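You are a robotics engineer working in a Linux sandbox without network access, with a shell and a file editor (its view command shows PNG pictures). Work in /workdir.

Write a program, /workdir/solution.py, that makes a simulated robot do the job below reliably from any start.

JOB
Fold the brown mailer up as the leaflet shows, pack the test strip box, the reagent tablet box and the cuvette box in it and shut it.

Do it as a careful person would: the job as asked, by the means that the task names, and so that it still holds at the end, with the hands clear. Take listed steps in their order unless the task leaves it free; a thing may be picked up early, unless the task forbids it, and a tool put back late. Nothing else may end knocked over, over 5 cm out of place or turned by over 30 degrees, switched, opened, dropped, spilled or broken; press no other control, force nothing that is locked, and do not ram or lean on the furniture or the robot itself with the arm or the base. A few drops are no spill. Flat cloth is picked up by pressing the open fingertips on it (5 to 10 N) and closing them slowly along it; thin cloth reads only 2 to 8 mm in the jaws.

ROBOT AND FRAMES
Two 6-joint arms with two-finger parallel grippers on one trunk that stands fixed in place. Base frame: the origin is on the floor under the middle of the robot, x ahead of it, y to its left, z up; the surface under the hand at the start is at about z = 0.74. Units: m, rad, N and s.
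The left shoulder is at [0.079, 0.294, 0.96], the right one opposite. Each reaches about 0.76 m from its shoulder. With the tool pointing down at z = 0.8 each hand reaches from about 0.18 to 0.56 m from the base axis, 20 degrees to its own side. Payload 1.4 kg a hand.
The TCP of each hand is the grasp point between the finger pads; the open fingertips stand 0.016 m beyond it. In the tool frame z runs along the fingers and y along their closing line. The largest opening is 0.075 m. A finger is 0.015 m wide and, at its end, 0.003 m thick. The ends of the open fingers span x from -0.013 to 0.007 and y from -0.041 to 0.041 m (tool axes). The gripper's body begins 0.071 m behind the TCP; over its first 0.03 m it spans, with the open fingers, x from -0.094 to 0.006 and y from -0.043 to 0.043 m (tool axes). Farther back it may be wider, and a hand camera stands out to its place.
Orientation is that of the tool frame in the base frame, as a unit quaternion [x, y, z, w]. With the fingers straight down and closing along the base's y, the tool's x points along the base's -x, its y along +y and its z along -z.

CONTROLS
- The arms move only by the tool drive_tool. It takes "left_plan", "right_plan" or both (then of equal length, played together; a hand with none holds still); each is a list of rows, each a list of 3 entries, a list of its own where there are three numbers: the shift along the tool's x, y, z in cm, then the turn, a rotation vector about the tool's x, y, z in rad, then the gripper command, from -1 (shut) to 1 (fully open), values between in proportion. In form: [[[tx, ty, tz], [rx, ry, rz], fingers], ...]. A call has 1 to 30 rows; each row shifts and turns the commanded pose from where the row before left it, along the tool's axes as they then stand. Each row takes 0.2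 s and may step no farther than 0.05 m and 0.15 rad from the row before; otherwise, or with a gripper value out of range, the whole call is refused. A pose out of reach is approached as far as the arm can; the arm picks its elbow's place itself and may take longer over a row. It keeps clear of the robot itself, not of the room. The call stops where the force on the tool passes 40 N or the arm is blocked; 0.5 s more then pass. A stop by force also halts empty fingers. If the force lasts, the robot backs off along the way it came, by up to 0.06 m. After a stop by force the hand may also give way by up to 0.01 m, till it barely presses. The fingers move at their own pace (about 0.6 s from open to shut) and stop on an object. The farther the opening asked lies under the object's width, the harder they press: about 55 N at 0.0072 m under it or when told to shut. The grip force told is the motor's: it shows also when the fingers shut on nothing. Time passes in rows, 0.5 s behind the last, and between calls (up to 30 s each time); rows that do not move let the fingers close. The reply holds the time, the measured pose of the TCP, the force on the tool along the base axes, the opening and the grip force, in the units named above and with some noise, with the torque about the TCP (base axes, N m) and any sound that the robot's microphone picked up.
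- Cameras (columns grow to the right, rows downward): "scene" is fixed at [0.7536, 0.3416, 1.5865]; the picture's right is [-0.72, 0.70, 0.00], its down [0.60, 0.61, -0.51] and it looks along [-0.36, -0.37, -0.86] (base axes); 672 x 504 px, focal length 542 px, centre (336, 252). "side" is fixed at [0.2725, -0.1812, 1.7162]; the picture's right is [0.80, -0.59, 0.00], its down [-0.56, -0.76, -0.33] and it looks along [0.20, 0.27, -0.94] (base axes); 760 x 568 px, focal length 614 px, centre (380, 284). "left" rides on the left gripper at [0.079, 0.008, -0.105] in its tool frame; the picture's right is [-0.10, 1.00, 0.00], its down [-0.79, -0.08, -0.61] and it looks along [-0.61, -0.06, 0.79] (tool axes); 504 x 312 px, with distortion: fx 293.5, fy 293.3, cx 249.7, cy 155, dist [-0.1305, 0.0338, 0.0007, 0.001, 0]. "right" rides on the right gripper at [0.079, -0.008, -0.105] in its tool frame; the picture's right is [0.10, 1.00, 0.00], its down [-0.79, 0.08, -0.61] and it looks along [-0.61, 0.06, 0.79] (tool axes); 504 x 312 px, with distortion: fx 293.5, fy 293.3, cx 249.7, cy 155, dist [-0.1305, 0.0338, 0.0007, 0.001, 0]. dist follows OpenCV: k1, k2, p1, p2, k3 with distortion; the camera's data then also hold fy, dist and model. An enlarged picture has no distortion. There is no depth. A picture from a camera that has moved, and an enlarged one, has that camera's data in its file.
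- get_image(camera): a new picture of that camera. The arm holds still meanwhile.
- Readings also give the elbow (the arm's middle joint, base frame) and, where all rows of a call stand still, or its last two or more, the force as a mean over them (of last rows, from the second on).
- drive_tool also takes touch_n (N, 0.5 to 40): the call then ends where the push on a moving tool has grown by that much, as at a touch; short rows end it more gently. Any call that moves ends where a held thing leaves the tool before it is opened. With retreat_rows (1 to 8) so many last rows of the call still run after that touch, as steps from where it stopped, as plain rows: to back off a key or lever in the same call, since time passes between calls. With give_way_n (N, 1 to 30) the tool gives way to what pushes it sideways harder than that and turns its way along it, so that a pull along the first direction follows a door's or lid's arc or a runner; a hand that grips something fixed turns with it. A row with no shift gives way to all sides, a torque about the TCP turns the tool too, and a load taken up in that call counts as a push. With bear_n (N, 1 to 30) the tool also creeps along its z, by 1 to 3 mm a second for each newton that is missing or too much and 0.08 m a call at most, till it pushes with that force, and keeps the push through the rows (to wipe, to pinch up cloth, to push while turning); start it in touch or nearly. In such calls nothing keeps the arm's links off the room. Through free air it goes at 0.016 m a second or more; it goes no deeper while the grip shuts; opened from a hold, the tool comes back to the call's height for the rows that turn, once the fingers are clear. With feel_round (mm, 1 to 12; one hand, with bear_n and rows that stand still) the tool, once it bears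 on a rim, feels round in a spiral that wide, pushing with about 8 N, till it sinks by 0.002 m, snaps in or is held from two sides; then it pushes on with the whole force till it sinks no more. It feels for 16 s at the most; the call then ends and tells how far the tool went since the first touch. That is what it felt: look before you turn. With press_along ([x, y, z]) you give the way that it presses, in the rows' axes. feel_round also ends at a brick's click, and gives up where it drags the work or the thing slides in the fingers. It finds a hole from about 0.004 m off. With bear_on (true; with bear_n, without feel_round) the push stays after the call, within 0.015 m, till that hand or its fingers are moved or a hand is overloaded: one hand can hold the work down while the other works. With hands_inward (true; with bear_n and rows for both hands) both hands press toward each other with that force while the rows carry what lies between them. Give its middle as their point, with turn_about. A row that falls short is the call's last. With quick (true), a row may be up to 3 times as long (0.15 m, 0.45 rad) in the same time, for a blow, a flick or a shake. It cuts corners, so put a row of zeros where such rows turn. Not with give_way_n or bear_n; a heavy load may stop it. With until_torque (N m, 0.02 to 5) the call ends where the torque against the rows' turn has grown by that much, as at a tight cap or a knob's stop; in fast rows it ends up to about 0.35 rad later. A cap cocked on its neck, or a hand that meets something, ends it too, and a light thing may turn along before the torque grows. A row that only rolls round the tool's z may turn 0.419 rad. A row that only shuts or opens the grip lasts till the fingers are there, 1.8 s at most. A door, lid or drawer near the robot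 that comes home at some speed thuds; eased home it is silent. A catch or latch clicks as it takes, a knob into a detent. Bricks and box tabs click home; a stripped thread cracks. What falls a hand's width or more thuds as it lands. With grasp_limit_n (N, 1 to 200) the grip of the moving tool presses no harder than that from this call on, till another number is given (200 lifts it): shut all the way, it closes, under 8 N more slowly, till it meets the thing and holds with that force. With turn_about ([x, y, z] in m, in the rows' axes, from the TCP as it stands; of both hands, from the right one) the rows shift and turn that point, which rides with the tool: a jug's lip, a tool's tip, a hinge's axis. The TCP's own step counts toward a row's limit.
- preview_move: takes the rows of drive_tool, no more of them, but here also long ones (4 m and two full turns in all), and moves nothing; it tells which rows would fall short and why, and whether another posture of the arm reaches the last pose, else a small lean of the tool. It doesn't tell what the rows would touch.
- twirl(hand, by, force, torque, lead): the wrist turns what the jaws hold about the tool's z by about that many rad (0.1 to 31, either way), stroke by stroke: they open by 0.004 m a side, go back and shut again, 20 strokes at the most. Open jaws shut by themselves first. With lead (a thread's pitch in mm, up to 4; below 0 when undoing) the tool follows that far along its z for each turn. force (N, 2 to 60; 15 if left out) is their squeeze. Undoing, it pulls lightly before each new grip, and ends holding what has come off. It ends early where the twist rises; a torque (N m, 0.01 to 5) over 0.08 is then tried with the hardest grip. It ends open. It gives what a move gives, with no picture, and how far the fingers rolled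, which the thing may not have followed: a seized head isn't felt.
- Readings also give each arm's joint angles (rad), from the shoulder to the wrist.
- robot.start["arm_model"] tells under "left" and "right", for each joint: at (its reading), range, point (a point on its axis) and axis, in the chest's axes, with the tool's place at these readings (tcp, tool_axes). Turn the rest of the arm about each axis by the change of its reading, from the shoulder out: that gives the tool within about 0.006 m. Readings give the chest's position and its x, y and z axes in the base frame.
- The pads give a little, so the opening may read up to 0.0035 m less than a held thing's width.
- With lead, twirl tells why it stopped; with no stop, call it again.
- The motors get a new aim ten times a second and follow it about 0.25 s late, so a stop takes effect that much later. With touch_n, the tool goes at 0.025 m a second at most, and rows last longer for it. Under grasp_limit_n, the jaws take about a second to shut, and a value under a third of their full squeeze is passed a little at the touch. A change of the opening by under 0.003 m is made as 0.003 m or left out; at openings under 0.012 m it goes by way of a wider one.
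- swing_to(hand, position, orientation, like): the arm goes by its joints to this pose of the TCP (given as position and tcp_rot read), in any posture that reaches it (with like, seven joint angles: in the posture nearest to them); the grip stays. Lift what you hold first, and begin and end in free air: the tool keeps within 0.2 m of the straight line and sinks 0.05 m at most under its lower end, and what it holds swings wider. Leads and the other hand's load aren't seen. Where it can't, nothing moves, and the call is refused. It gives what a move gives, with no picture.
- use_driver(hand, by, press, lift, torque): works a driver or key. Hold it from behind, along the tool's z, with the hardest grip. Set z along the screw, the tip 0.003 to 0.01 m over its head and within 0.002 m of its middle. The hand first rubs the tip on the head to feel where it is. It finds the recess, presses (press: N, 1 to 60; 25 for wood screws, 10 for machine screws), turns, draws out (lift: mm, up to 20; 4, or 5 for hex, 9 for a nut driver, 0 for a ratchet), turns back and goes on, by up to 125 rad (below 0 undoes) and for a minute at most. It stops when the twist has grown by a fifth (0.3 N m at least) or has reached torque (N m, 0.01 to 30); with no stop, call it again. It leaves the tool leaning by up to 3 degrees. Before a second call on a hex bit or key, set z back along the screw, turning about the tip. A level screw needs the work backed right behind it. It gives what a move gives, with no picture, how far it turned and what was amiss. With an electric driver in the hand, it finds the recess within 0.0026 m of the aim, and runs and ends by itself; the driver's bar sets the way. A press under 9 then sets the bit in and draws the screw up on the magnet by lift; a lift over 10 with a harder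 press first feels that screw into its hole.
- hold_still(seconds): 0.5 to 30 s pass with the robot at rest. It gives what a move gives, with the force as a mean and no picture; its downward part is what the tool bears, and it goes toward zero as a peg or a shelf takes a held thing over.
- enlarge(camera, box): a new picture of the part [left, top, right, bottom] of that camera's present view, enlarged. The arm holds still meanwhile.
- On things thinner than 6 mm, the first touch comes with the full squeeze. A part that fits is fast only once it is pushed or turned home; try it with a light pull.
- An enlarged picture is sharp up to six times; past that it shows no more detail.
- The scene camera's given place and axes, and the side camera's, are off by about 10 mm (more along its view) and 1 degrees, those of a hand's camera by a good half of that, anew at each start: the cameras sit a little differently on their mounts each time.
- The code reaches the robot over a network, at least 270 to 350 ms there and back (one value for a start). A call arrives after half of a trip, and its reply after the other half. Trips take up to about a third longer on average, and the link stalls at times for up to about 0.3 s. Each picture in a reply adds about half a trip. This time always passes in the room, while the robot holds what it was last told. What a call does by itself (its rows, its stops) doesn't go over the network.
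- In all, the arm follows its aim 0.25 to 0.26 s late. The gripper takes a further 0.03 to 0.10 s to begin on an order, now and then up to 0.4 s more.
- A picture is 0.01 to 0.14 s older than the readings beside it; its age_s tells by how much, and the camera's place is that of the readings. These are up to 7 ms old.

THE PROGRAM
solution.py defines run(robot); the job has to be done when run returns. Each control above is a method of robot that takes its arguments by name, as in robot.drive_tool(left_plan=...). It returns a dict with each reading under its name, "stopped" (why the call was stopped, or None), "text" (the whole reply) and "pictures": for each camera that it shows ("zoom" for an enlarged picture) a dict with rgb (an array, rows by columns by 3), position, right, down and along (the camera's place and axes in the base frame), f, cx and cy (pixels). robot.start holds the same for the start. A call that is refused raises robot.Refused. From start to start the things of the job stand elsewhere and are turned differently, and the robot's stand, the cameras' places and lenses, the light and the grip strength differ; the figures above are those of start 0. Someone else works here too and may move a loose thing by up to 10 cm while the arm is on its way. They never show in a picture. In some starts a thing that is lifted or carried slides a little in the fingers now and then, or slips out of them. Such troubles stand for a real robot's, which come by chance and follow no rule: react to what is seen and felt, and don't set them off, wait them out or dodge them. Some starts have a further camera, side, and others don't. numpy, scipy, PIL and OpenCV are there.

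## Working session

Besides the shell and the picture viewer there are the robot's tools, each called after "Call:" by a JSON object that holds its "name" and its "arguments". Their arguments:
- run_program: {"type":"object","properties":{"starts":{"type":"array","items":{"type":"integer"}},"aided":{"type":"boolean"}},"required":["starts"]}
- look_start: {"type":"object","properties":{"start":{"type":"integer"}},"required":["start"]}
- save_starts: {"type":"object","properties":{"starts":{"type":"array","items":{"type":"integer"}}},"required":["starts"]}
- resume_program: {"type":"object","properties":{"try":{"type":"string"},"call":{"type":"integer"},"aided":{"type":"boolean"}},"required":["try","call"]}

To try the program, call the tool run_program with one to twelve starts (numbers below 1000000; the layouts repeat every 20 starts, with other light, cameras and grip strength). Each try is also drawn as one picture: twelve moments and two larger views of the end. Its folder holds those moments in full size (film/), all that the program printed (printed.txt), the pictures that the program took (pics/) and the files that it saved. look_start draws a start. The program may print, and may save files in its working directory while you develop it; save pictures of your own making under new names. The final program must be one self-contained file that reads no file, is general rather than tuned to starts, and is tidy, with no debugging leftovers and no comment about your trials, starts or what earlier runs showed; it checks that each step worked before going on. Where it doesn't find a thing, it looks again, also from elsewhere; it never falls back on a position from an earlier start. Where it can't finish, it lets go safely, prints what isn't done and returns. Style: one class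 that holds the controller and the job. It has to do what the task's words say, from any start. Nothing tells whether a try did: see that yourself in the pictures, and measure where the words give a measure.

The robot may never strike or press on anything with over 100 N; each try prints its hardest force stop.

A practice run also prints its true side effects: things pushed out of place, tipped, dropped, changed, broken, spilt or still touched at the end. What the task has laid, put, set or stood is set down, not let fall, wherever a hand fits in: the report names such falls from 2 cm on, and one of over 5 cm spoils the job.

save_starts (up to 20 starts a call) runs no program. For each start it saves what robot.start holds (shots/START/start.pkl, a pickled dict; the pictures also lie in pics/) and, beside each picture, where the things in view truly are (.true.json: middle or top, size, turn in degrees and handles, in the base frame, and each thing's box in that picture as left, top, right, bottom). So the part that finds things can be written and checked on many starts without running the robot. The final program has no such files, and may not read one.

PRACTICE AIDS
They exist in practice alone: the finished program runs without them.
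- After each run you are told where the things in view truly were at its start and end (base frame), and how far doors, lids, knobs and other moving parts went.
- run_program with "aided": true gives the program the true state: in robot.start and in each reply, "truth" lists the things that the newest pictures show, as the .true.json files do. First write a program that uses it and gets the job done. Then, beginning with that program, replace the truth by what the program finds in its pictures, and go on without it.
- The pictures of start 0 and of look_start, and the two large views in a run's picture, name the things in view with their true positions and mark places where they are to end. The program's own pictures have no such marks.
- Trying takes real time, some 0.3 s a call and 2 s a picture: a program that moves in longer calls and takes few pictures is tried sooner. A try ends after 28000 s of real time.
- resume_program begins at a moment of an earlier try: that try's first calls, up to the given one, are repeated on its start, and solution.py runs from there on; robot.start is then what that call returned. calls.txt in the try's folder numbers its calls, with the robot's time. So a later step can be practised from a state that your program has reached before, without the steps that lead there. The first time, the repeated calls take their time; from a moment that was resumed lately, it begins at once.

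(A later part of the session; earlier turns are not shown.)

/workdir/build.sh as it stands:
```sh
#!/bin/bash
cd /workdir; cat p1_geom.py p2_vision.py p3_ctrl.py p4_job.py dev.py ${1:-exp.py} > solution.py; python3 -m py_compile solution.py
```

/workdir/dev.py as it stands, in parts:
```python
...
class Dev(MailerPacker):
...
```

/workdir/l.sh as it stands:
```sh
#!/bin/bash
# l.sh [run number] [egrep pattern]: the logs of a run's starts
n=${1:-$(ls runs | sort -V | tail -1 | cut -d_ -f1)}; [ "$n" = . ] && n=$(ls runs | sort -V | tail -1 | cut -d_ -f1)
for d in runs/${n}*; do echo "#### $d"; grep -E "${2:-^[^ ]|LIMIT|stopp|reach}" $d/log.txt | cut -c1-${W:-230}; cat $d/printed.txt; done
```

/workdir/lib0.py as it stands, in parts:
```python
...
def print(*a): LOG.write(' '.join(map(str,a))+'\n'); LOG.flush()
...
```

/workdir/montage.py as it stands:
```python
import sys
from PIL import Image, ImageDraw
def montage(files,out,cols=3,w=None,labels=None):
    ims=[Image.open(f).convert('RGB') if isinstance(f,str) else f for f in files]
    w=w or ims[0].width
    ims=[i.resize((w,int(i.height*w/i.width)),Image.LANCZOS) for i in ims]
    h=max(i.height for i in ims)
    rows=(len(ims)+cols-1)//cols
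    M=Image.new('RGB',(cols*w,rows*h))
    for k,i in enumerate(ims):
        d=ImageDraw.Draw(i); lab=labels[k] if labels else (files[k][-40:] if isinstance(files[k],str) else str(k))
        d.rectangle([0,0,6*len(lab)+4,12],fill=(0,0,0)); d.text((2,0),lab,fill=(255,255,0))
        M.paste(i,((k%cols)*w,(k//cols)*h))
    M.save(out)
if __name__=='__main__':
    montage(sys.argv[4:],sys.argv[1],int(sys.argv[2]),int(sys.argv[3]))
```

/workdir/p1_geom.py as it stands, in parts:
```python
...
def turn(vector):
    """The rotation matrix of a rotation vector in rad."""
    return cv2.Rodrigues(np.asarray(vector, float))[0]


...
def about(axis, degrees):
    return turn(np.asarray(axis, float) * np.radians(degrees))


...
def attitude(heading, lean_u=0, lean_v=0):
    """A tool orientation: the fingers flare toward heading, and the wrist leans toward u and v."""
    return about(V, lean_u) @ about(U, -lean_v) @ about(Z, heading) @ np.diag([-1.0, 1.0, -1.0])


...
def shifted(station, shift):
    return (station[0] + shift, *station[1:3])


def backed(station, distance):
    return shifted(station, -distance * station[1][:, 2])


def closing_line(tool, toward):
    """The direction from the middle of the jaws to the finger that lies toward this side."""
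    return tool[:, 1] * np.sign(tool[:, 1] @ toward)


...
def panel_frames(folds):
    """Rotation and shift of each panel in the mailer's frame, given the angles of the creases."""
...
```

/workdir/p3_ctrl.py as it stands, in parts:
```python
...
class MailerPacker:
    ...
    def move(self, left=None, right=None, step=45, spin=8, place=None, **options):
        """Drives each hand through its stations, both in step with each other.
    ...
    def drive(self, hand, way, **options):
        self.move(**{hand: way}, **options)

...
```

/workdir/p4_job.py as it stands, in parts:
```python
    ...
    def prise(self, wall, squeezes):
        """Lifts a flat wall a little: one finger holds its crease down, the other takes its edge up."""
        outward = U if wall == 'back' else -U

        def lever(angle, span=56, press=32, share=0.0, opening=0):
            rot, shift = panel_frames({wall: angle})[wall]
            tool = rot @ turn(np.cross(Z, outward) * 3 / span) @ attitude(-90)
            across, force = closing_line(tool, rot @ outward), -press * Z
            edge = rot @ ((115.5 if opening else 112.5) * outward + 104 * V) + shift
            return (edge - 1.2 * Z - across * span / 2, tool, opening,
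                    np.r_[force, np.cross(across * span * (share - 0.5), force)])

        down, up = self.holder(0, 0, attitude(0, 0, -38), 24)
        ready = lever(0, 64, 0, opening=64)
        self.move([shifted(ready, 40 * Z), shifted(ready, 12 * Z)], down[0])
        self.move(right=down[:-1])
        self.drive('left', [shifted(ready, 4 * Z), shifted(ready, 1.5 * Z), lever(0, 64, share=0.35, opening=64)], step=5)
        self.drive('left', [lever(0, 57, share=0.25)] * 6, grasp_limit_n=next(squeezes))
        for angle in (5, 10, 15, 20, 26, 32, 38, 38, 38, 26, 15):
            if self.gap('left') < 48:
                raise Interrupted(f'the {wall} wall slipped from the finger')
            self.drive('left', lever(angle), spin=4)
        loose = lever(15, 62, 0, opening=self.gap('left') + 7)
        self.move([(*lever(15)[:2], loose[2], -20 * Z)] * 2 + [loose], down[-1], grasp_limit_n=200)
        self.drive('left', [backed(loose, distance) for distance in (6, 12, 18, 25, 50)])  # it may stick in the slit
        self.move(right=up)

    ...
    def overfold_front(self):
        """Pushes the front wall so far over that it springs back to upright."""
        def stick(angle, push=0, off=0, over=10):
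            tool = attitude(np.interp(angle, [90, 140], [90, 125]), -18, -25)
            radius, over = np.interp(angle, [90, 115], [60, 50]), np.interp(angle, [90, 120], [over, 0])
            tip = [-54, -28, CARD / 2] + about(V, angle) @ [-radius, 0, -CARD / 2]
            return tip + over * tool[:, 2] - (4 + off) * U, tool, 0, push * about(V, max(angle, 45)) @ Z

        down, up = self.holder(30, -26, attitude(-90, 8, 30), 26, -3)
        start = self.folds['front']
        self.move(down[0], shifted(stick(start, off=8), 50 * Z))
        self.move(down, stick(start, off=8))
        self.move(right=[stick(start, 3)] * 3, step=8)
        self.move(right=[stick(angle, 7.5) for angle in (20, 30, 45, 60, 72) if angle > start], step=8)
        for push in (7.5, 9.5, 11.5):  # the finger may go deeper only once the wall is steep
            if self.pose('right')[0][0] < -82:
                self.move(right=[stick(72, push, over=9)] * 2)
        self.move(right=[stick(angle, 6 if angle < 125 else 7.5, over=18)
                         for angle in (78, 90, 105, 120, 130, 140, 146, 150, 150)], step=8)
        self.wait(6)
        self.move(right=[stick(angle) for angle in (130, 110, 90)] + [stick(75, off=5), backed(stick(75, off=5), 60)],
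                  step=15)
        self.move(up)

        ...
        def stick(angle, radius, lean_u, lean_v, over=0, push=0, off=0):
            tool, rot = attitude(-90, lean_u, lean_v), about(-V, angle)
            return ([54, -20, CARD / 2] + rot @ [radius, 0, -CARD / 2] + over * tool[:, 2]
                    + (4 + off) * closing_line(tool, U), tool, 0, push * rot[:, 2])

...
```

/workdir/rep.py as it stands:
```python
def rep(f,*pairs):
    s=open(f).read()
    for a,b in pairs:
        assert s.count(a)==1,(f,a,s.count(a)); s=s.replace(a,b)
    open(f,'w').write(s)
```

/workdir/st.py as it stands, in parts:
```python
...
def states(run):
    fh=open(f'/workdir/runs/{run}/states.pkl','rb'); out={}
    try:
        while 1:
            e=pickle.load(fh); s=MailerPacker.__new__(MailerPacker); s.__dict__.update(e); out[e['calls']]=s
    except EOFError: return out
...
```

```bash
cd /workdir; ls runs/079_start76/film runs/079_start76/*.png runs/079_start76/*.txt; ls runs/079_start76/pics | tail -30; sed -n 1,130p p1_geom.py
```

```text
runs/079_start76/calls.txt
runs/079_start76/film.png
runs/079_start76/log.txt
runs/079_start76/printed.txt

runs/079_start76/film:
00_0s.png
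01_36s.png
02_76s.png
03_115s.png
04_170s.png
05_249s.png
06_388s.png
07_542s.png
08_712s.png
09_834s.png
10_982s.png
11_1116s.png
578_right.json
578_right.png
580_left.json
580_left.png
581_right.json
581_right.png
616_left.json
616_left.png
617_right.json
617_right.png
619_left.json
619_left.png
620_right.json
620_right.png
622_left.json
622_left.png
623_right.json
623_right.png
655_left.json
655_left.png
656_right.json
656_right.png
658_left.json
658_left.png
659_right.json
659_right.png
661_left.json
661_left.png
662_right.json
662_right.png
"""Folds a roll-end mailer from its flat blank, packs three small boxes in it and shuts it.

Lengths are in mm and angles in degrees. The mailer's own frame has its origin on the table under
the middle of the floor panel, u toward the lid, v to the left and z up.
"""
import contextlib
import itertools
from functools import partial

import cv2
import numpy as np
from scipy.optimize import least_squares
from scipy.spatial.transform import Rotation

HANDS = ('left', 'right')
SIDE = {'left': 1, 'right': -1}
TABLE = 740.0
CARD = 3.0
TIP = 16.0
OPEN = 75.0
JOINTS = [0, 1, 3, 4, 5, 6]
U, V, Z = np.eye(3)
OTHER = {'left': 'right', 'right': 'left'}
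BOXES = {'test strip box': (70, 42, 17), 'reagent tablet box': (66, 40, 18), 'cuvette box': (56, 44, 17)}
BASE = np.zeros(3)  # the place of the robot's own frame
PARKED = 430.0  # boxes wait this far to the side, clear of the folding
SURE_WIDTH = 500.0  # the hands stay within this y till they have seen more of the table
ROBOT_FRONT = 172.0  # the hands stay ahead of this x, clear of the robot's frame

# An arm's errors: joint offsets, turn and shift of its mount, turn and shift of its camera (rad, mm).
USUAL_ERRORS = np.r_[0, 0.018, 0, 0, 0, 0, 0, -0.0165, 0, 0, 0, -2.5, np.zeros(6)]
ERROR_SPREAD = np.r_[0.015, 0.008, 0.006, 0.06, 0.06, 0.05, 0.006, 0.006, 0.004, 18, 12, 3, [0.008] * 3, [4] * 3]
WRIST_STOP, ELBOW_STOP = 1.45, 0.55  # rad; the wrist bends no more than this, and the elbow no less
WRIST_SAG = (7e-5, 6e-5)  # rad per mm that the hand's weight hangs off the two wrist joints
JOINT_STIFFNESS = np.array([300, 400, 250, 17, 15, 11]) * 1000.0  # N mm per rad
CAMERA = np.array([79, 8, -105])  # on the left hand, from its TCP
FINGER_ENDS = np.array([[5.1, 39.8, 15.5], [5.1, -39.8, 15.5]])  # as the hand's camera sees them
HAND_CORNERS = np.array([(x, k * y, z) for k in (1, -1) for x, y, z in (
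    (-94, 55, -58), (100, 20, -116), (100, 20, -150), (-44, 60, -200))], float)  # from the fingertips

# Postures of the left hand for taking pictures: the fingertips' place, then heading and leans.
CALIBRATION = [((-40, 130, 160), (0, 0, 0)), ((0, 170, 70), (0, 0, 25)), ((110, 130, 60), (0, -20, 15)),
               ((30, 170, 80), (-90, 0, 0)), ((0, 125, 100), (45, 0, 10)), ((-50, 125, 70), (-20, -12, 0))]
OVERVIEW = [((300, 200, 230), (0, 0, 10)), ((400, 130, 200), (0, -15, 10)), ((300, 350, 230), (-60, 0, 10))]
SEARCH = [((385, 250, 210), (-90, -10, 0)), ((385, 395, 210), (-90, -10, 0)), ((400, 400, 200), (0, -15, 0)),
          ((300, 430, 220), (0, 8, 0)), ((330, 340, 220), (70, -10, 0))]
WATCH = [((-30, 160, 170), (0, -10, 20)), ((10, 170, 170), (-90, -10, 10)), ((-40, 190, 110), (-45, 0, 15))]

# The way of the finger that rolls a side wall: v, z, the leans, the opening and the push along v and z.
SIDE_ROLL = [(205, 9, -10, 56, 0, 0, 0), (198, 30, -12, 56, 0, -0.5, 1.5), (183, 56, -16, 56, 0, -1, 1.5),
             (160, 82, -20, 56, 30, -1.5, 1), (132, 98, -24, 56, 58, -2, 0.5), (104, 103, -28, 56, 60, -2.5, 0),
             (85, 98, -28, 56, 60, -5.3, -1), (75, 89, -28, 54, 54, -4.5, -3.5), (70, 75, -28, 35, 46, -2.5, -6),
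             (69, 61, -28, 18, 42, 0, -7.5), (61, 46, -28, 5, 46, 2, -6), (55, 28, -28, 0, 48, 3, -5),
             (56, 20, -28, 0, 46, 3, -3)]

# The way of the fingers that tuck the flap in: the angles of lid and flap, how far down the flap
# the finger bears, the lean and the push along u and z.
TUCK = [(47, 74, 22, -4, 0, -3), (50, 82, 26, -12, 1, -3.5), (52, 95, 30, -20, 2.5, -4), (53, 108, 32, -25, 4, -4.5),
        (54, 120, 32, -25, 4.7, -4.8), (59, 119, 31, -25, 4.7, -4.8), (64, 115, 27, -25, 5, -5),
        (69, 110, 22, -25, 5, -5)]


def blank_panels():
    """Name -> (parent, point on the crease, crease axis, outline) for every panel of the blank.

    The floor's own crease stands for the whole mailer rocking on the foot of its back wall.
    """
    def both(half):
        return half + [(u, -v) for u, v in half[::-1]]

    panels = {
        'floor': (None, (54, 0), V, both([(-54, 98), (54, 98)])),
        'front': ('floor', (-54, 0), V, both([(-54, 95), (-114.5, 95)])),
        'back': ('floor', (54, 0), -V, both([(54, 95), (115, 95)])),
        'lid': ('back', (115, 0), -V, both([(115, 87), (220, 87)])),
        'flap': ('lid', (220, 0), -V, both([(220, 82), (253, 82), (263, 79), (271, 71), (273.7, 61)]))}
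    ear = [(57, 95), (57.3, 140.5), (61, 144), (97.5, 144), (112.5, 120), (112.5, 95)]
    for hand, k in SIDE.items():
        for name, parent, crease, outline in (
                ('front ear', 'front', 95, [(-u, v) for u, v in ear]),
                ('back ear', 'back', 95, ear),
                ('outer', 'floor', 98.3, [(-55, 98.3), (-55, 159.4), (55, 159.4), (55, 98.3)]),
                ('top', hand + ' outer', 159.4, [(-51.5, 159.4), (-51.5, 166), (51.5, 166), (51.5, 159.4)]),
                ('inner', hand + ' top', 166, [(-51.5, 166), (-47.7, 224.5), (47.7, 224.5), (51.5, 166)]),
                ('front tab', hand + ' inner', 224.5, [(-38.5, 224.5), (-36.5, 228), (-20.5, 228), (-18, 224.5)]),
                ('back tab', hand + ' inner', 224.5, [(38.5, 224.5), (36.5, 228), (20.5, 228), (18, 224.5)]),
                ('wing', 'lid', 87, [(117.5, 87), (121, 102), (129, 114), (143, 127), (162, 138.5),
                                     (195, 138.5), (212, 87)])):
            panels[f'{hand} {name}'] = (parent, (0, k * crease), k * U, [(u, k * v) for u, v in outline])
    return panels


PANELS = blank_panels()


def turn(vector):
    """The rotation matrix of a rotation vector in rad."""
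    return cv2.Rodrigues(np.asarray(vector, float))[0]


def turn_vector(matrix):
    return Rotation.from_matrix(matrix).as_rotvec()


def about(axis, degrees):
    return turn(np.asarray(axis, float) * np.radians(degrees))


def cos_sin(degrees):
    return np.cos(np.radians(degrees)), np.sin(np.radians(degrees))


def attitude(heading, lean_u=0, lean_v=0):
    """A tool orientation: the fingers flare toward heading, and the wrist leans toward u and v."""
    return about(V, lean_u) @ about(U, -lean_v) @ about(Z, heading) @ np.diag([-1.0, 1.0, -1.0])


def stance(hand, tip, angles, opening=None, push=None):
    """A station as given for the left hand, and its mirror image for the right one."""
    mirror = np.array([1, SIDE[hand], 1])
    return (mirror * tip, attitude(*np.multiply(angles, [SIDE[hand], 1, SIDE[hand]])), opening,
            None if push is None else mirror * push)


def shifted(station, shift):
    return (station[0] + shift, *station[1:3])


def backed(station, distance):
    return shifted(station, -distance * station[1][:, 2])
```

```bash
cd /workdir; cd runs/079_start76/pics; python ../../../montage.py /workdir/v/m.png 3 504 616_left.png 617_right.png 619_left.png 620_right.png 622_left.png 623_right.png 655_left.png 658_left.png 659_right.png
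```

```text
(no output)
```

View /workdir/v/m.png

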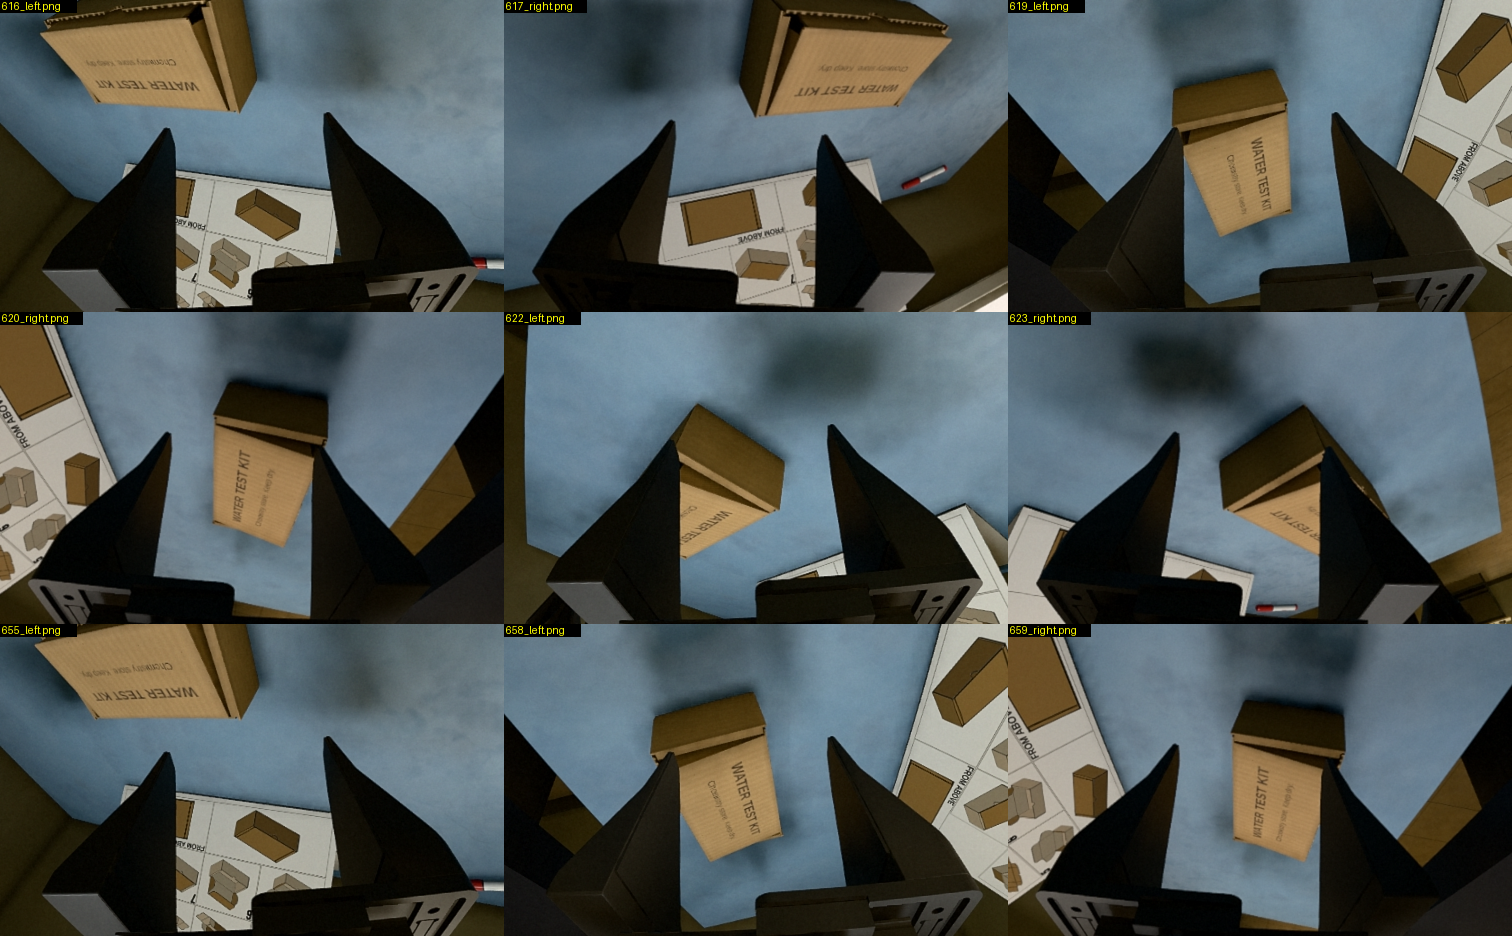

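```bash
cd /workdir; cat st.py; cat > bx.py <<'E'
import sys,glob,numpy as np
from st import states
for run in sys.argv[1:]:
  for d in sorted(glob.glob('runs/'+run+'*')):
    print(d); last={}
    S=states(d[5:])
    for s in (S.values() if isinstance(S,dict) else S):
        t=s['truth']; m=t.get('brown mailer')
        if not m: continue
        a=np.radians(m['yaw']+90); R=np.array([[np.cos(a),np.sin(a)],[-np.sin(a),np.cos(a)]]); o=[]
        for b in ('test strip box','reagent tablet box','cuvette box'):
            if b not in t: continue
            p=np.r_[R@(np.array(t[b]['centre'][:2])-m['centre'][:2])*1000,(t[b]['yaw']-m['yaw']+90)%180-90]
            if abs(p[1])<100 and s['calls']>380 and np.abs(p-last.get(b,1e3)).max()>2: o.append(f'{b[:4]} {p.round().astype(int)}'); last[b]=p
        if o: print('  #',s['calls'],*o,'tilt',m['tilt'])
E
python bx.py 079_start76 079_start67 079_start79
```

```text
import pickle
for f in ('p1_geom','p2_vision'): exec(open('/workdir/'+f+'.py').read())
exec(open('/workdir/p3_ctrl.py').read()+open('/workdir/p4_job.py').read())
np.set_printoptions(precision=1,suppress=True,linewidth=220)
def states(run):
    fh=open(f'/workdir/runs/{run}/states.pkl','rb'); out={}
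    try:
        while 1:
            e=pickle.load(fh); s=MailerPacker.__new__(MailerPacker); s.__dict__.update(e); out[e['calls']]=s
    except EOFError: return out
def tpos(s,name):
    rot,o=frame_of(s.place); return rot.T@(np.array(s.truth[name]['centre'])*1000+[*s.bias[:2],0]-o)
runs/079_start76Traceback (most recent call last):
  File "/workdir/bx.py", line 8, in <module>
    t=s['truth']; m=t.get('brown mailer')
      ~^^^^^^^^^
TypeError: 'MailerPacker' object is not subscriptable
```

```bash
cd /workdir; for d in runs/07[5-9]*; do W=170; grep -HE 'fold_wing:13(6|7)' $d/log.txt | grep -B1 -E 'rw=[0-9]+' | sed -e 's/.*start//' -e 's/.log.txt:/ /' | cut -c1-150 | head -3; done 2>/dev/null | head -80
```

```text
52   #459 fold_wing:1370 |r [  77 -123  111] e[-0.8  0.9  0.2] F[0 1 1] g0.0 > V=-2
52   #460 fold_wing:1371 |r [ 25 -67 112] e[2.8 1.3 2.2] F[-2 -2  0] g0.0 > rw=131
52   #461 fold_wing:1372 |r [ 31 -59 113] e[3.8 1.3 2.6] F[-5 -2  2] g0.0 > rw=144
66   #477 fold_wing:1370 |r [  78 -123  111] e[0.7 1.4 0.3] F[ 0 -1  3] g0.0 > U=1
66   #478 fold_wing:1371 |r [ 26 -67 111] e[4.3 1.4 1.1] F[ 1 -2 -1] g0.0 > ri=99 rw=123 U=3 V=3
66   #479 fold_wing:1372 |r [ 32 -60 111] e[4.7 0.1 1.4] F[-2 -1  1] g0.0 > rw=136 U=5
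67   #447 fold_wing:1370 |r [  76 -125  110] e[-1.7 -1.4 -1.2] F[-5  2  2] g0.0 > V=-2
67   #448 fold_wing:1371 |r [ 26 -67 113] e[3.6 1.2 2.8] F[-5 -2  2] g0.0 > rw=134 U=-2
67   #449 fold_wing:1372 |r [ 32 -60 113] e[4.7 0.3 2.9] F[-1 -1  1] g0.0 > rw=147
69   #460 fold_wing:1370 |r [  81 -124  109] e[ 2.5  0.4 -1.5] F[-3  1  2] g0.0 > U=-2 V=-3
69   #461 fold_wing:1371 |r [ 27 -69 113] e[ 4.5 -0.3  2.9] F[-3 -2  2] g0.0 > rw=127 U=0 V=-0
69   #462 fold_wing:1372 |r [ 33 -60 113] e[4.3 0.4 2.6] F[-4 -2  1] g0.0 > rw=142 floor=0
73   #470 fold_wing:1370 |r [  78 -123  111] e[-0.5  0.8  0.6] F[-4  1  1] g0.0 > V=-1
73   #471 fold_wing:1371 |r [ 27 -69 113] e[ 5.1 -0.4  2.5] F[-1 -2  0] g0.0 > rw=129
73   #472 fold_wing:1372 |r [ 34 -61 113] e[6.2 0.1 2.4] F[ 0 -2  2] g0.0 > rw=145 U=2
74   #454 fold_wing:1370 |r [  77 -125  111] e[-0.1 -1.4  0.5] F[-1  0  2] g0.0 > U=-2 V=-2
74   #455 fold_wing:1371 |r [ 26 -67 113] e[4.9 1.5 3.3] F[-6 -2  1] g0.0 > rw=132
74   #456 fold_wing:1372 |r [ 32 -61 113] e[ 5.8 -0.2  3.5] F[-6 -1  1] g0.0 > rw=144
76   #466 fold_wing:1370 |r [  79 -127  110] e[ 2.6 -3.4 -0.5] F[ 0 -1  2] g0.0 > U=-2 V=-2
76   #467 fold_wing:1371 |r [ 31 -70 113] e[10.5 -2.   2.6] F[ 2 -5 -1] g0.0 > lw=15 rw=24 U=-19 V=10 TH=-9
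76   #468 fold_wing:1372 |r [ 34 -63 113] e[13.4 -3.1  1.6] F[ 5 -5 -1] g0.0 > rw=26
77   #456 fold_wing:1370 |r [  80 -123  108] e[ 3.   0.8 -2.6] F[-6  0  2] g0.0 > V=-2
77   #457 fold_wing:1371 |r [ 24 -67 112] e[2.7 1.5 2.5] F[ 2 -1 -2] g0.0 > rw=132 lid=1 U=-3
77   #458 fold_wing:1372 |r [ 29 -59 112] e[4.9 1.2 2.1] F[-1 -2 -1] g0.0 > rw=145
78   #456 fold_wing:1370 |r [  78 -123  111] e[0.3 0.8 0.4] F[ 3 -1 -1] g0.0 > 
78   #457 fold_wing:1371 |r [ 26 -67 112] e[4.8 1.4 2.4] F[-1 -2  1] g0.0 > rw=128 TH=2
78   #458 fold_wing:1372 |r [ 33 -60 112] e[5.7 0.6 2.1] F[ 0 -2  2] g0.0 > rw=142 U=1
79   #537 fold_wing:1370 |r [  78 -124  110] e[ 1.2  0.  -0.4] F[-1  0  2] g0.0 > 
79   #538 fold_wing:1371 |r [ 24 -68 112] e[3.3 0.1 2.3] F[ 1 -2 -2] g0.0 > rw=127 lid=1 U=-2
79   #539 fold_wing:1372 |r [ 29 -61 113] e[ 4.7 -0.1  2.4] F[ 0 -2  1] g0.0 > rw=140
```

```bash
cd /workdir; sed -i "s/t=s\['truth'\]/t=s.truth/; s/s\['calls'\]/s.calls/g" bx.py; python bx.py 079_start76 079_start67 079_start79 079_start66
```

```text
runs/079_start76
  # 394 test [ 6 56 -1] tilt 0
  # 411 reag [ 5  2 -1] tilt 0
  # 428 cuve [ -1 -54  -1] tilt 0
  # 442 test [ 8 57 -1] tilt 0
  # 444 cuve [ -1 -56   0] tilt 0
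  # 467 test [ 7 54  2] reag [ 6 -1  3] cuve [  2 -59   4] tilt 0
  # 468 reag [ 8 -2  3] cuve [  4 -59   5] tilt 0
  # 470 test [ 6 51  6] reag [ 9 -4  8] cuve [  8 -62  11] tilt 0
  # 554 test [ 7 53  6] tilt 0
runs/079_start67
  # 382 test [ 4 55  0] tilt 0
  # 394 reag [ 6  1 -1] tilt 0
  # 411 cuve [ -2 -52   0] tilt 0
  # 429 cuve [ -1 -54   0] tilt 0
  # 512 test [ 3 57 -1] tilt 0
runs/079_start79
  # 466 test [ 5 52 -1] tilt 0
  # 483 reag [ 5 -1 -1] tilt 0
  # 500 cuve [  4 -56  -1] tilt 0
  # 597 test [ 5 54 -2] tilt 0
  # 605 cuve [  3 -58  -2] tilt 0
runs/079_start66
  # 391 test [ 2 54 -1] tilt 0
  # 425 reag [ 5  1 -1] tilt 0
  # 442 cuve [  3 -52  -2] tilt 0
  # 456 cuve [  2 -54  -3] tilt 0
  # 547 test [ 3 56 -1] tilt 0
```

```bash
cd /workdir; cat > exp.py <<'E'
def lever(angle, span=56, press=32, share=0.0, opening=0, wall='front'):
    outward = U if wall == 'back' else -U
    rot, shift = panel_frames({wall: angle})[wall]
    tool = rot @ turn(np.cross(Z, outward) * 3 / span) @ attitude(-90)
    across, force = closing_line(tool, rot @ outward), -press * Z
    edge = rot @ ((115.5 if opening else 112.5) * outward + 104 * V) + shift
    return (edge - 1.2 * Z - across * span / 2, tool, opening,
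            np.r_[force, np.cross(across * span * (share - 0.5), force)])
def run(robot):
    s=Dev(robot,('079_start62',165))
    loose=lever(15,62,0,opening=60.8)
    def rock(a,d): 
        b=backed(loose,d); return (b[0],about(U,a)@b[1],b[2])
    for a,d in ((0,3),(12,4),(-12,5),(12,6),(-12,7),(12,8),(-12,9),(12,10),(-12,12),(0,14),(0,25)):
        s.drive('left',rock(a,d),spin=6)
E
./build.sh
```

```text
(no output)
```

Call:
{"name": "resume_program", "arguments": {"try": "079_start62", "call": 165, "aided": true}}

```text
start 62: the program ran to its end; ended at 294 s after 11 calls; force stops 0; side effects: kit box is still touched; picture: runs/080_start62/film.png
truly, at the start (base frame, m): brown mailer middle [0.39, 0.005, 0.741], turned -73.0 degrees; test strip box middle [0.538, 0.283, 0.748], turned 91.0 degrees; brown mailer inside top [0.394, 0.006, 0.743], turned -73.0 degrees; reagent tablet box middle [0.669, 0.327, 0.749], turned -153.0 degrees; cuvette box middle [0.361, -0.331, 0.748], turned -63.0 degrees; brown mailer right front ear middle [0.346, -0.133, 0.741], turned to -0.0 degrees (shut 90.0, open 0.0); brown mailer front wall middle [0.31, -0.02, 0.741], turned to -0.0 degrees (shut 90.0, open 0.0); brown mailer right outer wall middle [0.429, -0.119, 0.741], turned to -0.0 degrees (shut 90.0, open 0.0); brown mailer right wall top middle [0.439, -0.151, 0.741], turned to 0.0 degrees (shut 90.0, open 0.0); brown mailer right inner wall middle [0.448, -0.183, 0.741], turned to 0.0 degrees (shut 90.0, open 0.0); brown mailer right back ear middle [0.505, -0.084, 0.741], turned to 0.0 degrees (shut 90.0, open 0.0); brown mailer left front ear middle [0.276, 0.093, 0.741], turned to -0.0 degrees (shut 90.0, open 0.0); brown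 mailer back wall middle [0.471, 0.03, 0.741], turned to -0.0 degrees (shut 90.0, open 0.0); brown mailer left outer wall middle [0.352, 0.128, 0.741], turned to -0.0 degrees (shut 90.0, open 0.0); brown mailer left wall top middle [0.342, 0.16, 0.741], turned to 0.0 degrees (shut 90.0, open 0.0); brown mailer left back ear middle [0.435, 0.143, 0.741], turned to 0.0 degrees (shut 90.0, open 0.0)
truly, at the end (base frame, m): brown mailer middle [0.36, 0.005, 0.741], turned -86.0 degrees; test strip box middle [0.378, 0.435, 0.748], turned 91.0 degrees; brown mailer inside top [0.364, 0.005, 0.743], turned -86.0 degrees; reagent tablet box middle [0.486, 0.434, 0.749], turned -90.0 degrees; cuvette box middle [0.383, -0.426, 0.748], turned -89.0 degrees; brown mailer left front ear middle [0.269, 0.117, 0.748], turned to -0.2 degrees (shut 90.0, open 0.0); brown mailer back wall middle [0.435, 0.011, 0.764], turned to 46.9 degrees (shut 90.0, open 0.0); brown mailer front wall middle [0.277, -0.001, 0.748], turned to 12.5 degrees (shut 90.0, open 0.0); brown mailer left outer wall middle [0.35, 0.134, 0.742], turned to 0.7 degrees (shut 90.0, open 0.0); brown mailer left wall top middle [0.348, 0.167, 0.742], turned to 0.7 degrees (shut 90.0, open 0.0); brown mailer right outer wall middle [0.37, -0.124, 0.742], turned to 0.3 degrees (shut 90.0, open 0.0); brown mailer left inner wall middle [0.345, 0.201, 0.743], turned to -0.1 degrees (shut 90.0, open 0.0); brown mailer right back ear middle [0.443, -0.108, 0.763], turned to 0.2 degrees (shut 90.0, open 0.0); brown mailer right front ear middle [0.287, -0.12, 0.748], turned to 0.3 degrees (shut 90.0, open 0.0); brown mailer lid middle [0.491, 0.015, 0.825], turned to 0.6 degrees (shut 90.0, open 0.0); brown mailer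 left back ear middle [0.425, 0.129, 0.763], turned to -0.2 degrees (shut 90.0, open 0.0)
truly, parts that move: brown mailer right front ear turns from 90 (shut) to 0 (open) degrees: -0 at the start, -0 to 9.7 on the way, 0.3 at the end; brown mailer front wall turns from 90 (shut) to 0 (open) degrees: -0 at the start, -0.1 to 36.1 on the way, 12.5 at the end; brown mailer right outer wall turns from 90 (shut) to 0 (open) degrees: -0 at the start, -0.1 to 10.4 on the way, 0.3 at the end; brown mailer right wall top turns from 90 (shut) to 0 (open) degrees: 0 at the start, 0 to 0.7 on the way, 0.7 at the end; brown mailer right inner wall turns from 90 (shut) to 0 (open) degrees: 0 at the start, 0 to 0.2 on the way, 0.2 at the end; brown mailer right back ear turns from 90 (shut) to 0 (open) degrees: 0 at the start, -0.1 to 8.8 on the way, 0.2 at the end; brown mailer left front ear turns from 90 (shut) to 0 (open) degrees: -0 at the start, -3.1 to 0.2 on the way, -0.2 at the end; brown mailer back wall turns from 90 (shut) to 0 (open) degrees: -0 at the start, -0 to 96.1 on the way, 46.9 at the end
```

```bash
cd /workdir; W=190 ./l.sh . .
```

```text
#### runs/080_start62
  #166 run:1596 |l [-87 103   8] e[-4.2 -0.9 -3.3] F[ -2   4 -10] g61.1 > front=12 back=47 lw=14
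  #167 run:1596 |l [-83 103  13] e[-0.3 -0.7  0.8] F[-3  2  1] g60.8 > 
  #168 run:1596 |l [-82 104  14] e[ 0.6 -0.   0.6] F[ 2 -2 -2] g60.8 > 
  #169 run:1596 |l [-82 104  15] e[0.6 0.4 1.1] F[-3  4  2] g60.8 > 
  #170 run:1596 |l [-81 104  15] e[ 0.8 -0.   0.1] F[ 2 -2 -2] g60.8 > 
  #171 run:1596 |l [-82 104  18] e[-0.2 -0.   1.6] F[-2  3  1] g60.8 > 
  #172 run:1596 |l [-82 104  18] e[-0.5  0.4  0.6] F[-4  2  1] g60.8 > 
  #173 run:1596 |l [-81 104  19] e[-0.  -0.   0.8] F[-3  4  2] g60.8 > 
  #174 run:1596 |l [-82 105  20] e[-1.   0.8 -0.3] F[-2  1  0] g60.8 > 
  #175 run:1596 |l [-82 104  22] e[-1.2 -0.1  0.4] F[-2  2  1] g60.8 > 
  #176 run:1596 |l [-80 104  31] e[-1.6  0.4 -1.2] F[0 0 0] g60.8 > 
```

```bash
cd /workdir; cp p4_job.py old/p4_079.py; cp p3_ctrl.py old/p3_079.py; python - <<'E'
from rep import rep
rep('p4_job.py',
("""        self.drive('left', [backed(loose, distance) for distance in (6, 12, 18, 25, 50)])  # it may stick in the slit
""","""        for _ in range(3):  # rocking frees a finger that is wedged in the slit beside the ear
            self.drive('left', [(backed(loose, distance)[0], about(U, rock) @ loose[1])
                                for rock, distance in ((0, 3), (12, 4), (-12, 6), (12, 8), (0, 14))], spin=6)
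            if self.reading['left_wrist_force'][2] > -6:
                break
        self.drive('left', backed(loose, 50))
"""),
("""        start = self.folds['front']
        self.move(down[0], shifted(stick(start, off=8), 50 * Z))
        self.move(down, stick(start, off=8))
        self.move(right=[stick(start, 3)] * 3, step=8)
""","""        start = max(self.folds['front'] - 7, 10)
        self.move(down[0], shifted(stick(start, off=8), 50 * Z))
        self.move(down, stick(start, off=8))
        self.move(right=[stick(start, 7.5)] * 3, step=8)
"""))
E
cat > exp.py <<'E'
def run(robot):
    s=Dev(robot,('079_start70',179))
    s.overfold_front()
E
./build.sh
```

```text
(no output)
```

Call:
{"name": "resume_program", "arguments": {"try": "079_start70", "call": 179, "aided": true}}

```text
start 70: the program ran to its end; ended at 331 s after 8 calls; force stops 0; side effects: none; picture: runs/081_start70/film.png
truly, at the start (base frame, m): brown mailer middle [0.353, 0.018, 0.741], turned -55.0 degrees; test strip box middle [0.402, 0.495, 0.748], turned 142.0 degrees; brown mailer inside top [0.356, 0.02, 0.743], turned -55.0 degrees; reagent tablet box middle [0.535, 0.368, 0.749], turned -17.0 degrees; cuvette box middle [0.565, -0.22, 0.748], turned -134.0 degrees; brown mailer front wall middle [0.284, -0.03, 0.741], turned to 0.0 degrees (shut 90.0, open 0.0); brown mailer right front ear middle [0.352, -0.127, 0.741], turned to -0.0 degrees (shut 90.0, open 0.0); brown mailer left front ear middle [0.217, 0.068, 0.741], turned to -0.0 degrees (shut 90.0, open 0.0); brown mailer right outer wall middle [0.426, -0.088, 0.741], turned to -0.0 degrees (shut 90.0, open 0.0); brown mailer left outer wall middle [0.279, 0.124, 0.741], turned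 to -0.0 degrees (shut 90.0, open 0.0); brown mailer right wall top middle [0.446, -0.116, 0.741], turned to 0.0 degrees (shut 90.0, open 0.0); brown mailer left wall top middle [0.26, 0.152, 0.741], turned to 0.0 degrees (shut 90.0, open 0.0); brown mailer left inner wall middle [0.241, 0.179, 0.741], turned to 0.0 degrees (shut 90.0, open 0.0); brown mailer back wall middle [0.422, 0.066, 0.741], turned to -0.0 degrees (shut 90.0, open 0.0); brown mailer left back ear middle [0.354, 0.163, 0.741], turned to 0.0 degrees (shut 90.0, open 0.0); brown mailer right inner wall middle [0.465, -0.143, 0.741], turned to 0.0 degrees (shut 90.0, open 0.0)
truly, at the end (base frame, m): brown mailer middle [0.387, -0.005, 0.741], turned -93.0 degrees; test strip box middle [0.402, 0.495, 0.748], turned 142.0 degrees; brown mailer inside top [0.391, -0.005, 0.743], turned -93.0 degrees; reagent tablet box middle [0.484, 0.431, 0.749], turned -90.0 degrees; cuvette box middle [0.388, -0.435, 0.748], turned -84.0 degrees; brown mailer back wall middle [0.463, -0.009, 0.763], turned to 44.4 degrees (shut 90.0, open 0.0); brown mailer lid middle [0.523, -0.012, 0.821], turned to -0.4 degrees (shut 90.0, open 0.0); brown mailer front wall middle [0.309, -0.001, 0.759], turned to 35.1 degrees (shut 90.0, open 0.0); brown mailer left back ear middle [0.468, 0.11, 0.762], turned to -0.0 degrees (shut 90.0, open 0.0); brown mailer right front ear middle [0.304, -0.119, 0.758], turned to 0.1 degrees (shut 90.0, open 0.0); brown mailer right back ear middle [0.456, -0.127, 0.762], turned to 0.0 degrees (shut 90.0, open 0.0); brown mailer left outer wall middle [0.394, 0.124, 0.742], turned to 0.1 degrees (shut 90.0, open 0.0); brown mailer left lid wing middle [0.525, 0.097, 0.824], turned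 to 10.9 degrees (shut 90.0, open 0.0); brown mailer right outer wall middle [0.381, -0.133, 0.742], turned to 0.0 degrees (shut 90.0, open 0.0); brown mailer right lid wing middle [0.517, -0.121, 0.821], turned to 0.1 degrees (shut 90.0, open 0.0); brown mailer left front ear middle [0.316, 0.118, 0.758], turned to 0.1 degrees (shut 90.0, open 0.0)
truly, parts that move: brown mailer front wall turns from 90 (shut) to 0 (open) degrees: 0 at the start, 0 to 36.6 on the way, 35.1 at the end; brown mailer right front ear turns from 90 (shut) to 0 (open) degrees: -0 at the start, -0 to 0.1 on the way, 0.1 at the end; brown mailer left front ear turns from 90 (shut) to 0 (open) degrees: -0 at the start, -0 to 0.7 on the way, 0.1 at the end; brown mailer right outer wall turns from 90 (shut) to 0 (open) degrees: -0 at the start, -0 to 0.1 on the way, 0 at the end; brown mailer left outer wall turns from 90 (shut) to 0 (open) degrees: -0 at the start, -0 to 0.1 on the way, 0.1 at the end; brown mailer right wall top turns from 90 (shut) to 0 (open) degrees: 0 at the start, 0 to 0.3 on the way, 0.3 at the end; brown mailer left wall top turns from 90 (shut) to 0 (open) degrees: 0 at the start, 0 to 0.6 on the way, 0.6 at the end; brown mailer left inner wall turns from 90 (shut) to 0 (open) degrees: 0 at the start, 0 to 0 on the way, -0 at the end
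```

```bash
cd /workdir; W=190 ./l.sh . .
```

```text
#### runs/081_start70
  #180 overfold_front:1170 |l [35 -1 45] e[-0.6  0.1 -0.1] F[-4  3  0] g0.0 |r [-123  -24   53] e[-0.7 -0.2  1.1] F[-1 -1  1] g0.0 > front=14 back=44 lw=11
  #181 overfold_front:1171 |l [ 23 -22  -2] e[-6.8  4.5 -3.7] F[ 2  1 27] g0.0 |r [-123  -24    3] e[-0.5 -0.5  0.8] F[-1 -1  2] g0.0 > 
  #182 overfold_front:1172 |r [-114  -23    3] e[0.1 1.  1.4] F[-9 -3  3] g0.0 > front=12
  #183 overfold_front:1173 |r [-54 -20  60] e[21.2  4.2 11. ] F[-2 -2  0] g0.0 > front=35 U=2
  #184 overfold_front:1177 |r [-15 -36  25] e[ 0.2 -7.9 -3.2] F[-2  0  0] g0.0 > 
  #185 wait > 
  #186 overfold_front:1180 |r [-94 -49 102] e[ 0.4 -0.  -0.5] F[ 2  2 -1] g0.0 > 
  #187 overfold_front:1182 |l [35 -2 44] e[-0.6 -1.1 -0.6] F[ 6 -2 -1] g0.0 > 
```

```bash
cd /workdir; W=190 ./l.sh 079 '^C' | paste - - | cut -c1-200; W=190 ./l.sh 079_start70 'drag:1088|prise:1119|prise:1120|lift_back:1147|lift_back:1148'; for s in 52 62 66 67 69 73 74 76 77 78 79; do grep -E 'drag:1088' runs/079_start$s/log.txt | tail -1 | cut -c1-150; done
```

```text
#### runs/079_start52	C cost 1.8 shots 12 coarse [330. -30.   8.] -> [351.2 -39.3   8.3] bias [ 7.2 -2.3 -0.7]
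#### runs/079_start62	C cost 1.6 shots 12 coarse [390.  12.  16.] -> [390.5   0.2  16.5] bias [ 0.5 -4.8 -0.5]
#### runs/079_start66	C cost 3.8 shots 12 coarse [330. 102.  16.] -> [308.3  90.8  14.7] bias [-3.7 -5.2 -0.3]
#### runs/079_start67	C cost 1.5 shots 12 coarse [444.  60. -20.] -> [445.2  55.3 -20.7] bias [0.2 0.3 0.3]
#### runs/079_start69	C cost 1.7 shots 12 coarse [270.  18.  -4.] -> [269.8  24.7  -6.6] bias [-3.2  4.7  0.4]
#### runs/079_start70	C cost 9.9 shots 12 coarse [372.  36.  28.] -> [354.8  16.9  34.6] bias [ 1.8 -1.1 -0.4]
#### runs/079_start73	C cost 2.4 shots 12 coarse [336. 114.   0.] -> [335.5 114.6  -0.4] bias [-0.5  1.6 -0.4]
#### runs/079_start74	C cost 2.2 shots 12 coarse [402. -48.   0.] -> [418.4 -47.    1.9] bias [ 5.4 -2.  -0.1]
#### runs/079_start76	C cost 1.7 shots 12 coarse [366.  12.   8.] -> [349.   10.    5.2] bias [-7.   1.   0.2]
#### runs/079_start77	C cost 1.6 shots 12 coarse [324.   6.  20.] -> [300.1  -6.1  20.2] bias [-2.9 -1.1  0.2]
#### runs/079_start78	C cost 2.0 shots 12 coarse [354.  48. -12.] -> [353.3  50.1 -12.4] bias [ 4.3 -1.9  0.6]
#### runs/079_start79	C cost 1.8 shots 12 coarse [288. -18. -12.] -> [284.2 -10.1 -11.5] bias [ 0.2 -2.1 -0.5]
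#### runs/079_start70
  #65 drag:1088 |l [418 127   0] e[-16.2   6.8  -2.1] F[-8  4 17] g0.0 |r [ 429 -129   -5] e[-5.  -9.1 -7.2] F[3 2 4] g0.0 > U=-14 V=-17 TH=-25
  #78 drag:1088 |l [425 125   1] e[-9.4  4.8 -1.5] F[-4  0 12] g0.0 |r [ 426 -128   -6] e[-8.2 -8.2 -7.5] F[4 2 5] g0.0 > U=-2 V=5 TH=-5
  #92 prise:1119 |r [-2 -6 -3] e[-1.6 -6.  -5.4] F[-1  0  9] g0.0 > 
  #93 prise:1120 |l [ 80 104  -4] e[-3.   0.1 -4. ] F[ 0  1 27] g63.3 > 
  #120 lift_back:1147 |l [140 191  90] e[0.2 0.7 0.5] F[-6 -1 -1] g29.7 |r [-19 -56  43] e[ 0.4 -0.8  0.5] F[ 2  2 -1] g0.0 > U=3
  #121 lift_back:1148 |l [187 153  33] e[0.4 0.5 0. ] F[ 0 -1  0] g29.7 |r [-17 -40  -7] e[-12.   -9.6  -9.3] F[ 0  3 10] g0.0 > floor=0 U=1
  #139 prise:1119 |r [-2 -6 -4] e[-1.5 -5.9 -5.9] F[ 1  0 11] g0.0 > 
  #140 prise:1120 |l [-88 105  -2] e[-4.3  0.6 -2.6] F[ 0  0 28] g63.9 > 
  #167 drag:1088 |l [371 137   1] e[-13.1   1.6  -1.4] F[-7  1 12] g0.0 |r [ 397 -144   -4] e[12.5 -9.1 -6. ] F[-2  0  1] g0.0 > U=28 V=-5 TH=-5
  #173 drag:1088 |l [377 140   0] e[-7.2  5.1 -2.2] F[-6  0 12] g0.0 |r [ 377 -142    1] e[-6.6 -6.8 -1. ] F[-7 -3 12] g0.0 > U=4
  #119 drag:1088 |l [334 141   0] e[-17.8   6.5  -2.4] F[-9  1 12] g0.0 |r [ 352 -139    0] e[ 0.5 -4.1 -1.8] F[ 3 -2 11] g0.0 > floor=0 U=3 V=-2
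  #174 drag:1088 |l [361 139   0] e[-23.2   4.3  -1.5] F[-8  3 17] g0.0 |r [ 374 -141    0] e[-10.3  -5.9  -2.2] F[-8 -3 13] g0.0 > U=26 V=-1
  #160 drag:1088 |l [370 142   0] e[-14.2   7.2  -1.7] F[-7  4 13] g0.0 |r [ 371 -138    1] e[-13.3  -3.2  -1.2] F[-7  0 13] g0.0 > U=19 V=-3 TH=2
  #173 drag:1088 |l [373 140   0] e[-11.1   5.   -2.2] F[-6  1 10] g0.0 |r [ 372 -140    0] e[-12.2  -5.4  -1.9] F[-6 -2 14] g0.0 > U=32
  #160 drag:1088 |l [367 142   0] e[-17.5   7.2  -1.6] F[-8  4 13] g0.0 |r [ 375 -137    1] e[-9.3 -2.  -1.3] F[-6  0 12] g0.0 > U=24 V=-8
  #164 drag:1088 |l [374 142   0] e[-9.9  6.7 -1.8] F[-8  2 11] g0.0 |r [ 372 -139    1] e[-12.1  -3.7  -1.5] F[-6  0 12] g0.0 > U=19
  #160 drag:1088 |l [373 139   0] e[-10.6   3.6  -2.1] F[-6  2 11] g0.0 |r [ 384 -142    0] e[ 0.4 -6.8 -1.6] F[-5  0  7] g0.0 > lbe=1 U=30 V=-5
  #168 drag:1088 |l [362 141   0] e[-22.4   5.9  -2.1] F[-8  2 15] g0.0 |r [ 370 -141    0] e[-14.4  -6.4  -2. ] F[-8 -2 15] g0.0 > U=25
  #168 drag:1088 |l [374 142   0] e[-10.4   7.2  -1.8] F[-3  3 13] g0.0 |r [ 377 -141    0] e[-6.9 -5.9 -2.5] F[-2  1 12] g0.0 > U=28 V=-6 TH=3
  #249 drag:1088 |l [370 140   0] e[-14.5   5.4  -2. ] F[-7  2 13] g0.0 |r [ 373 -140    0] e[-10.9  -5.4  -2.2] F[-7 -2 12] g0.0 > U=38 V=-2
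```

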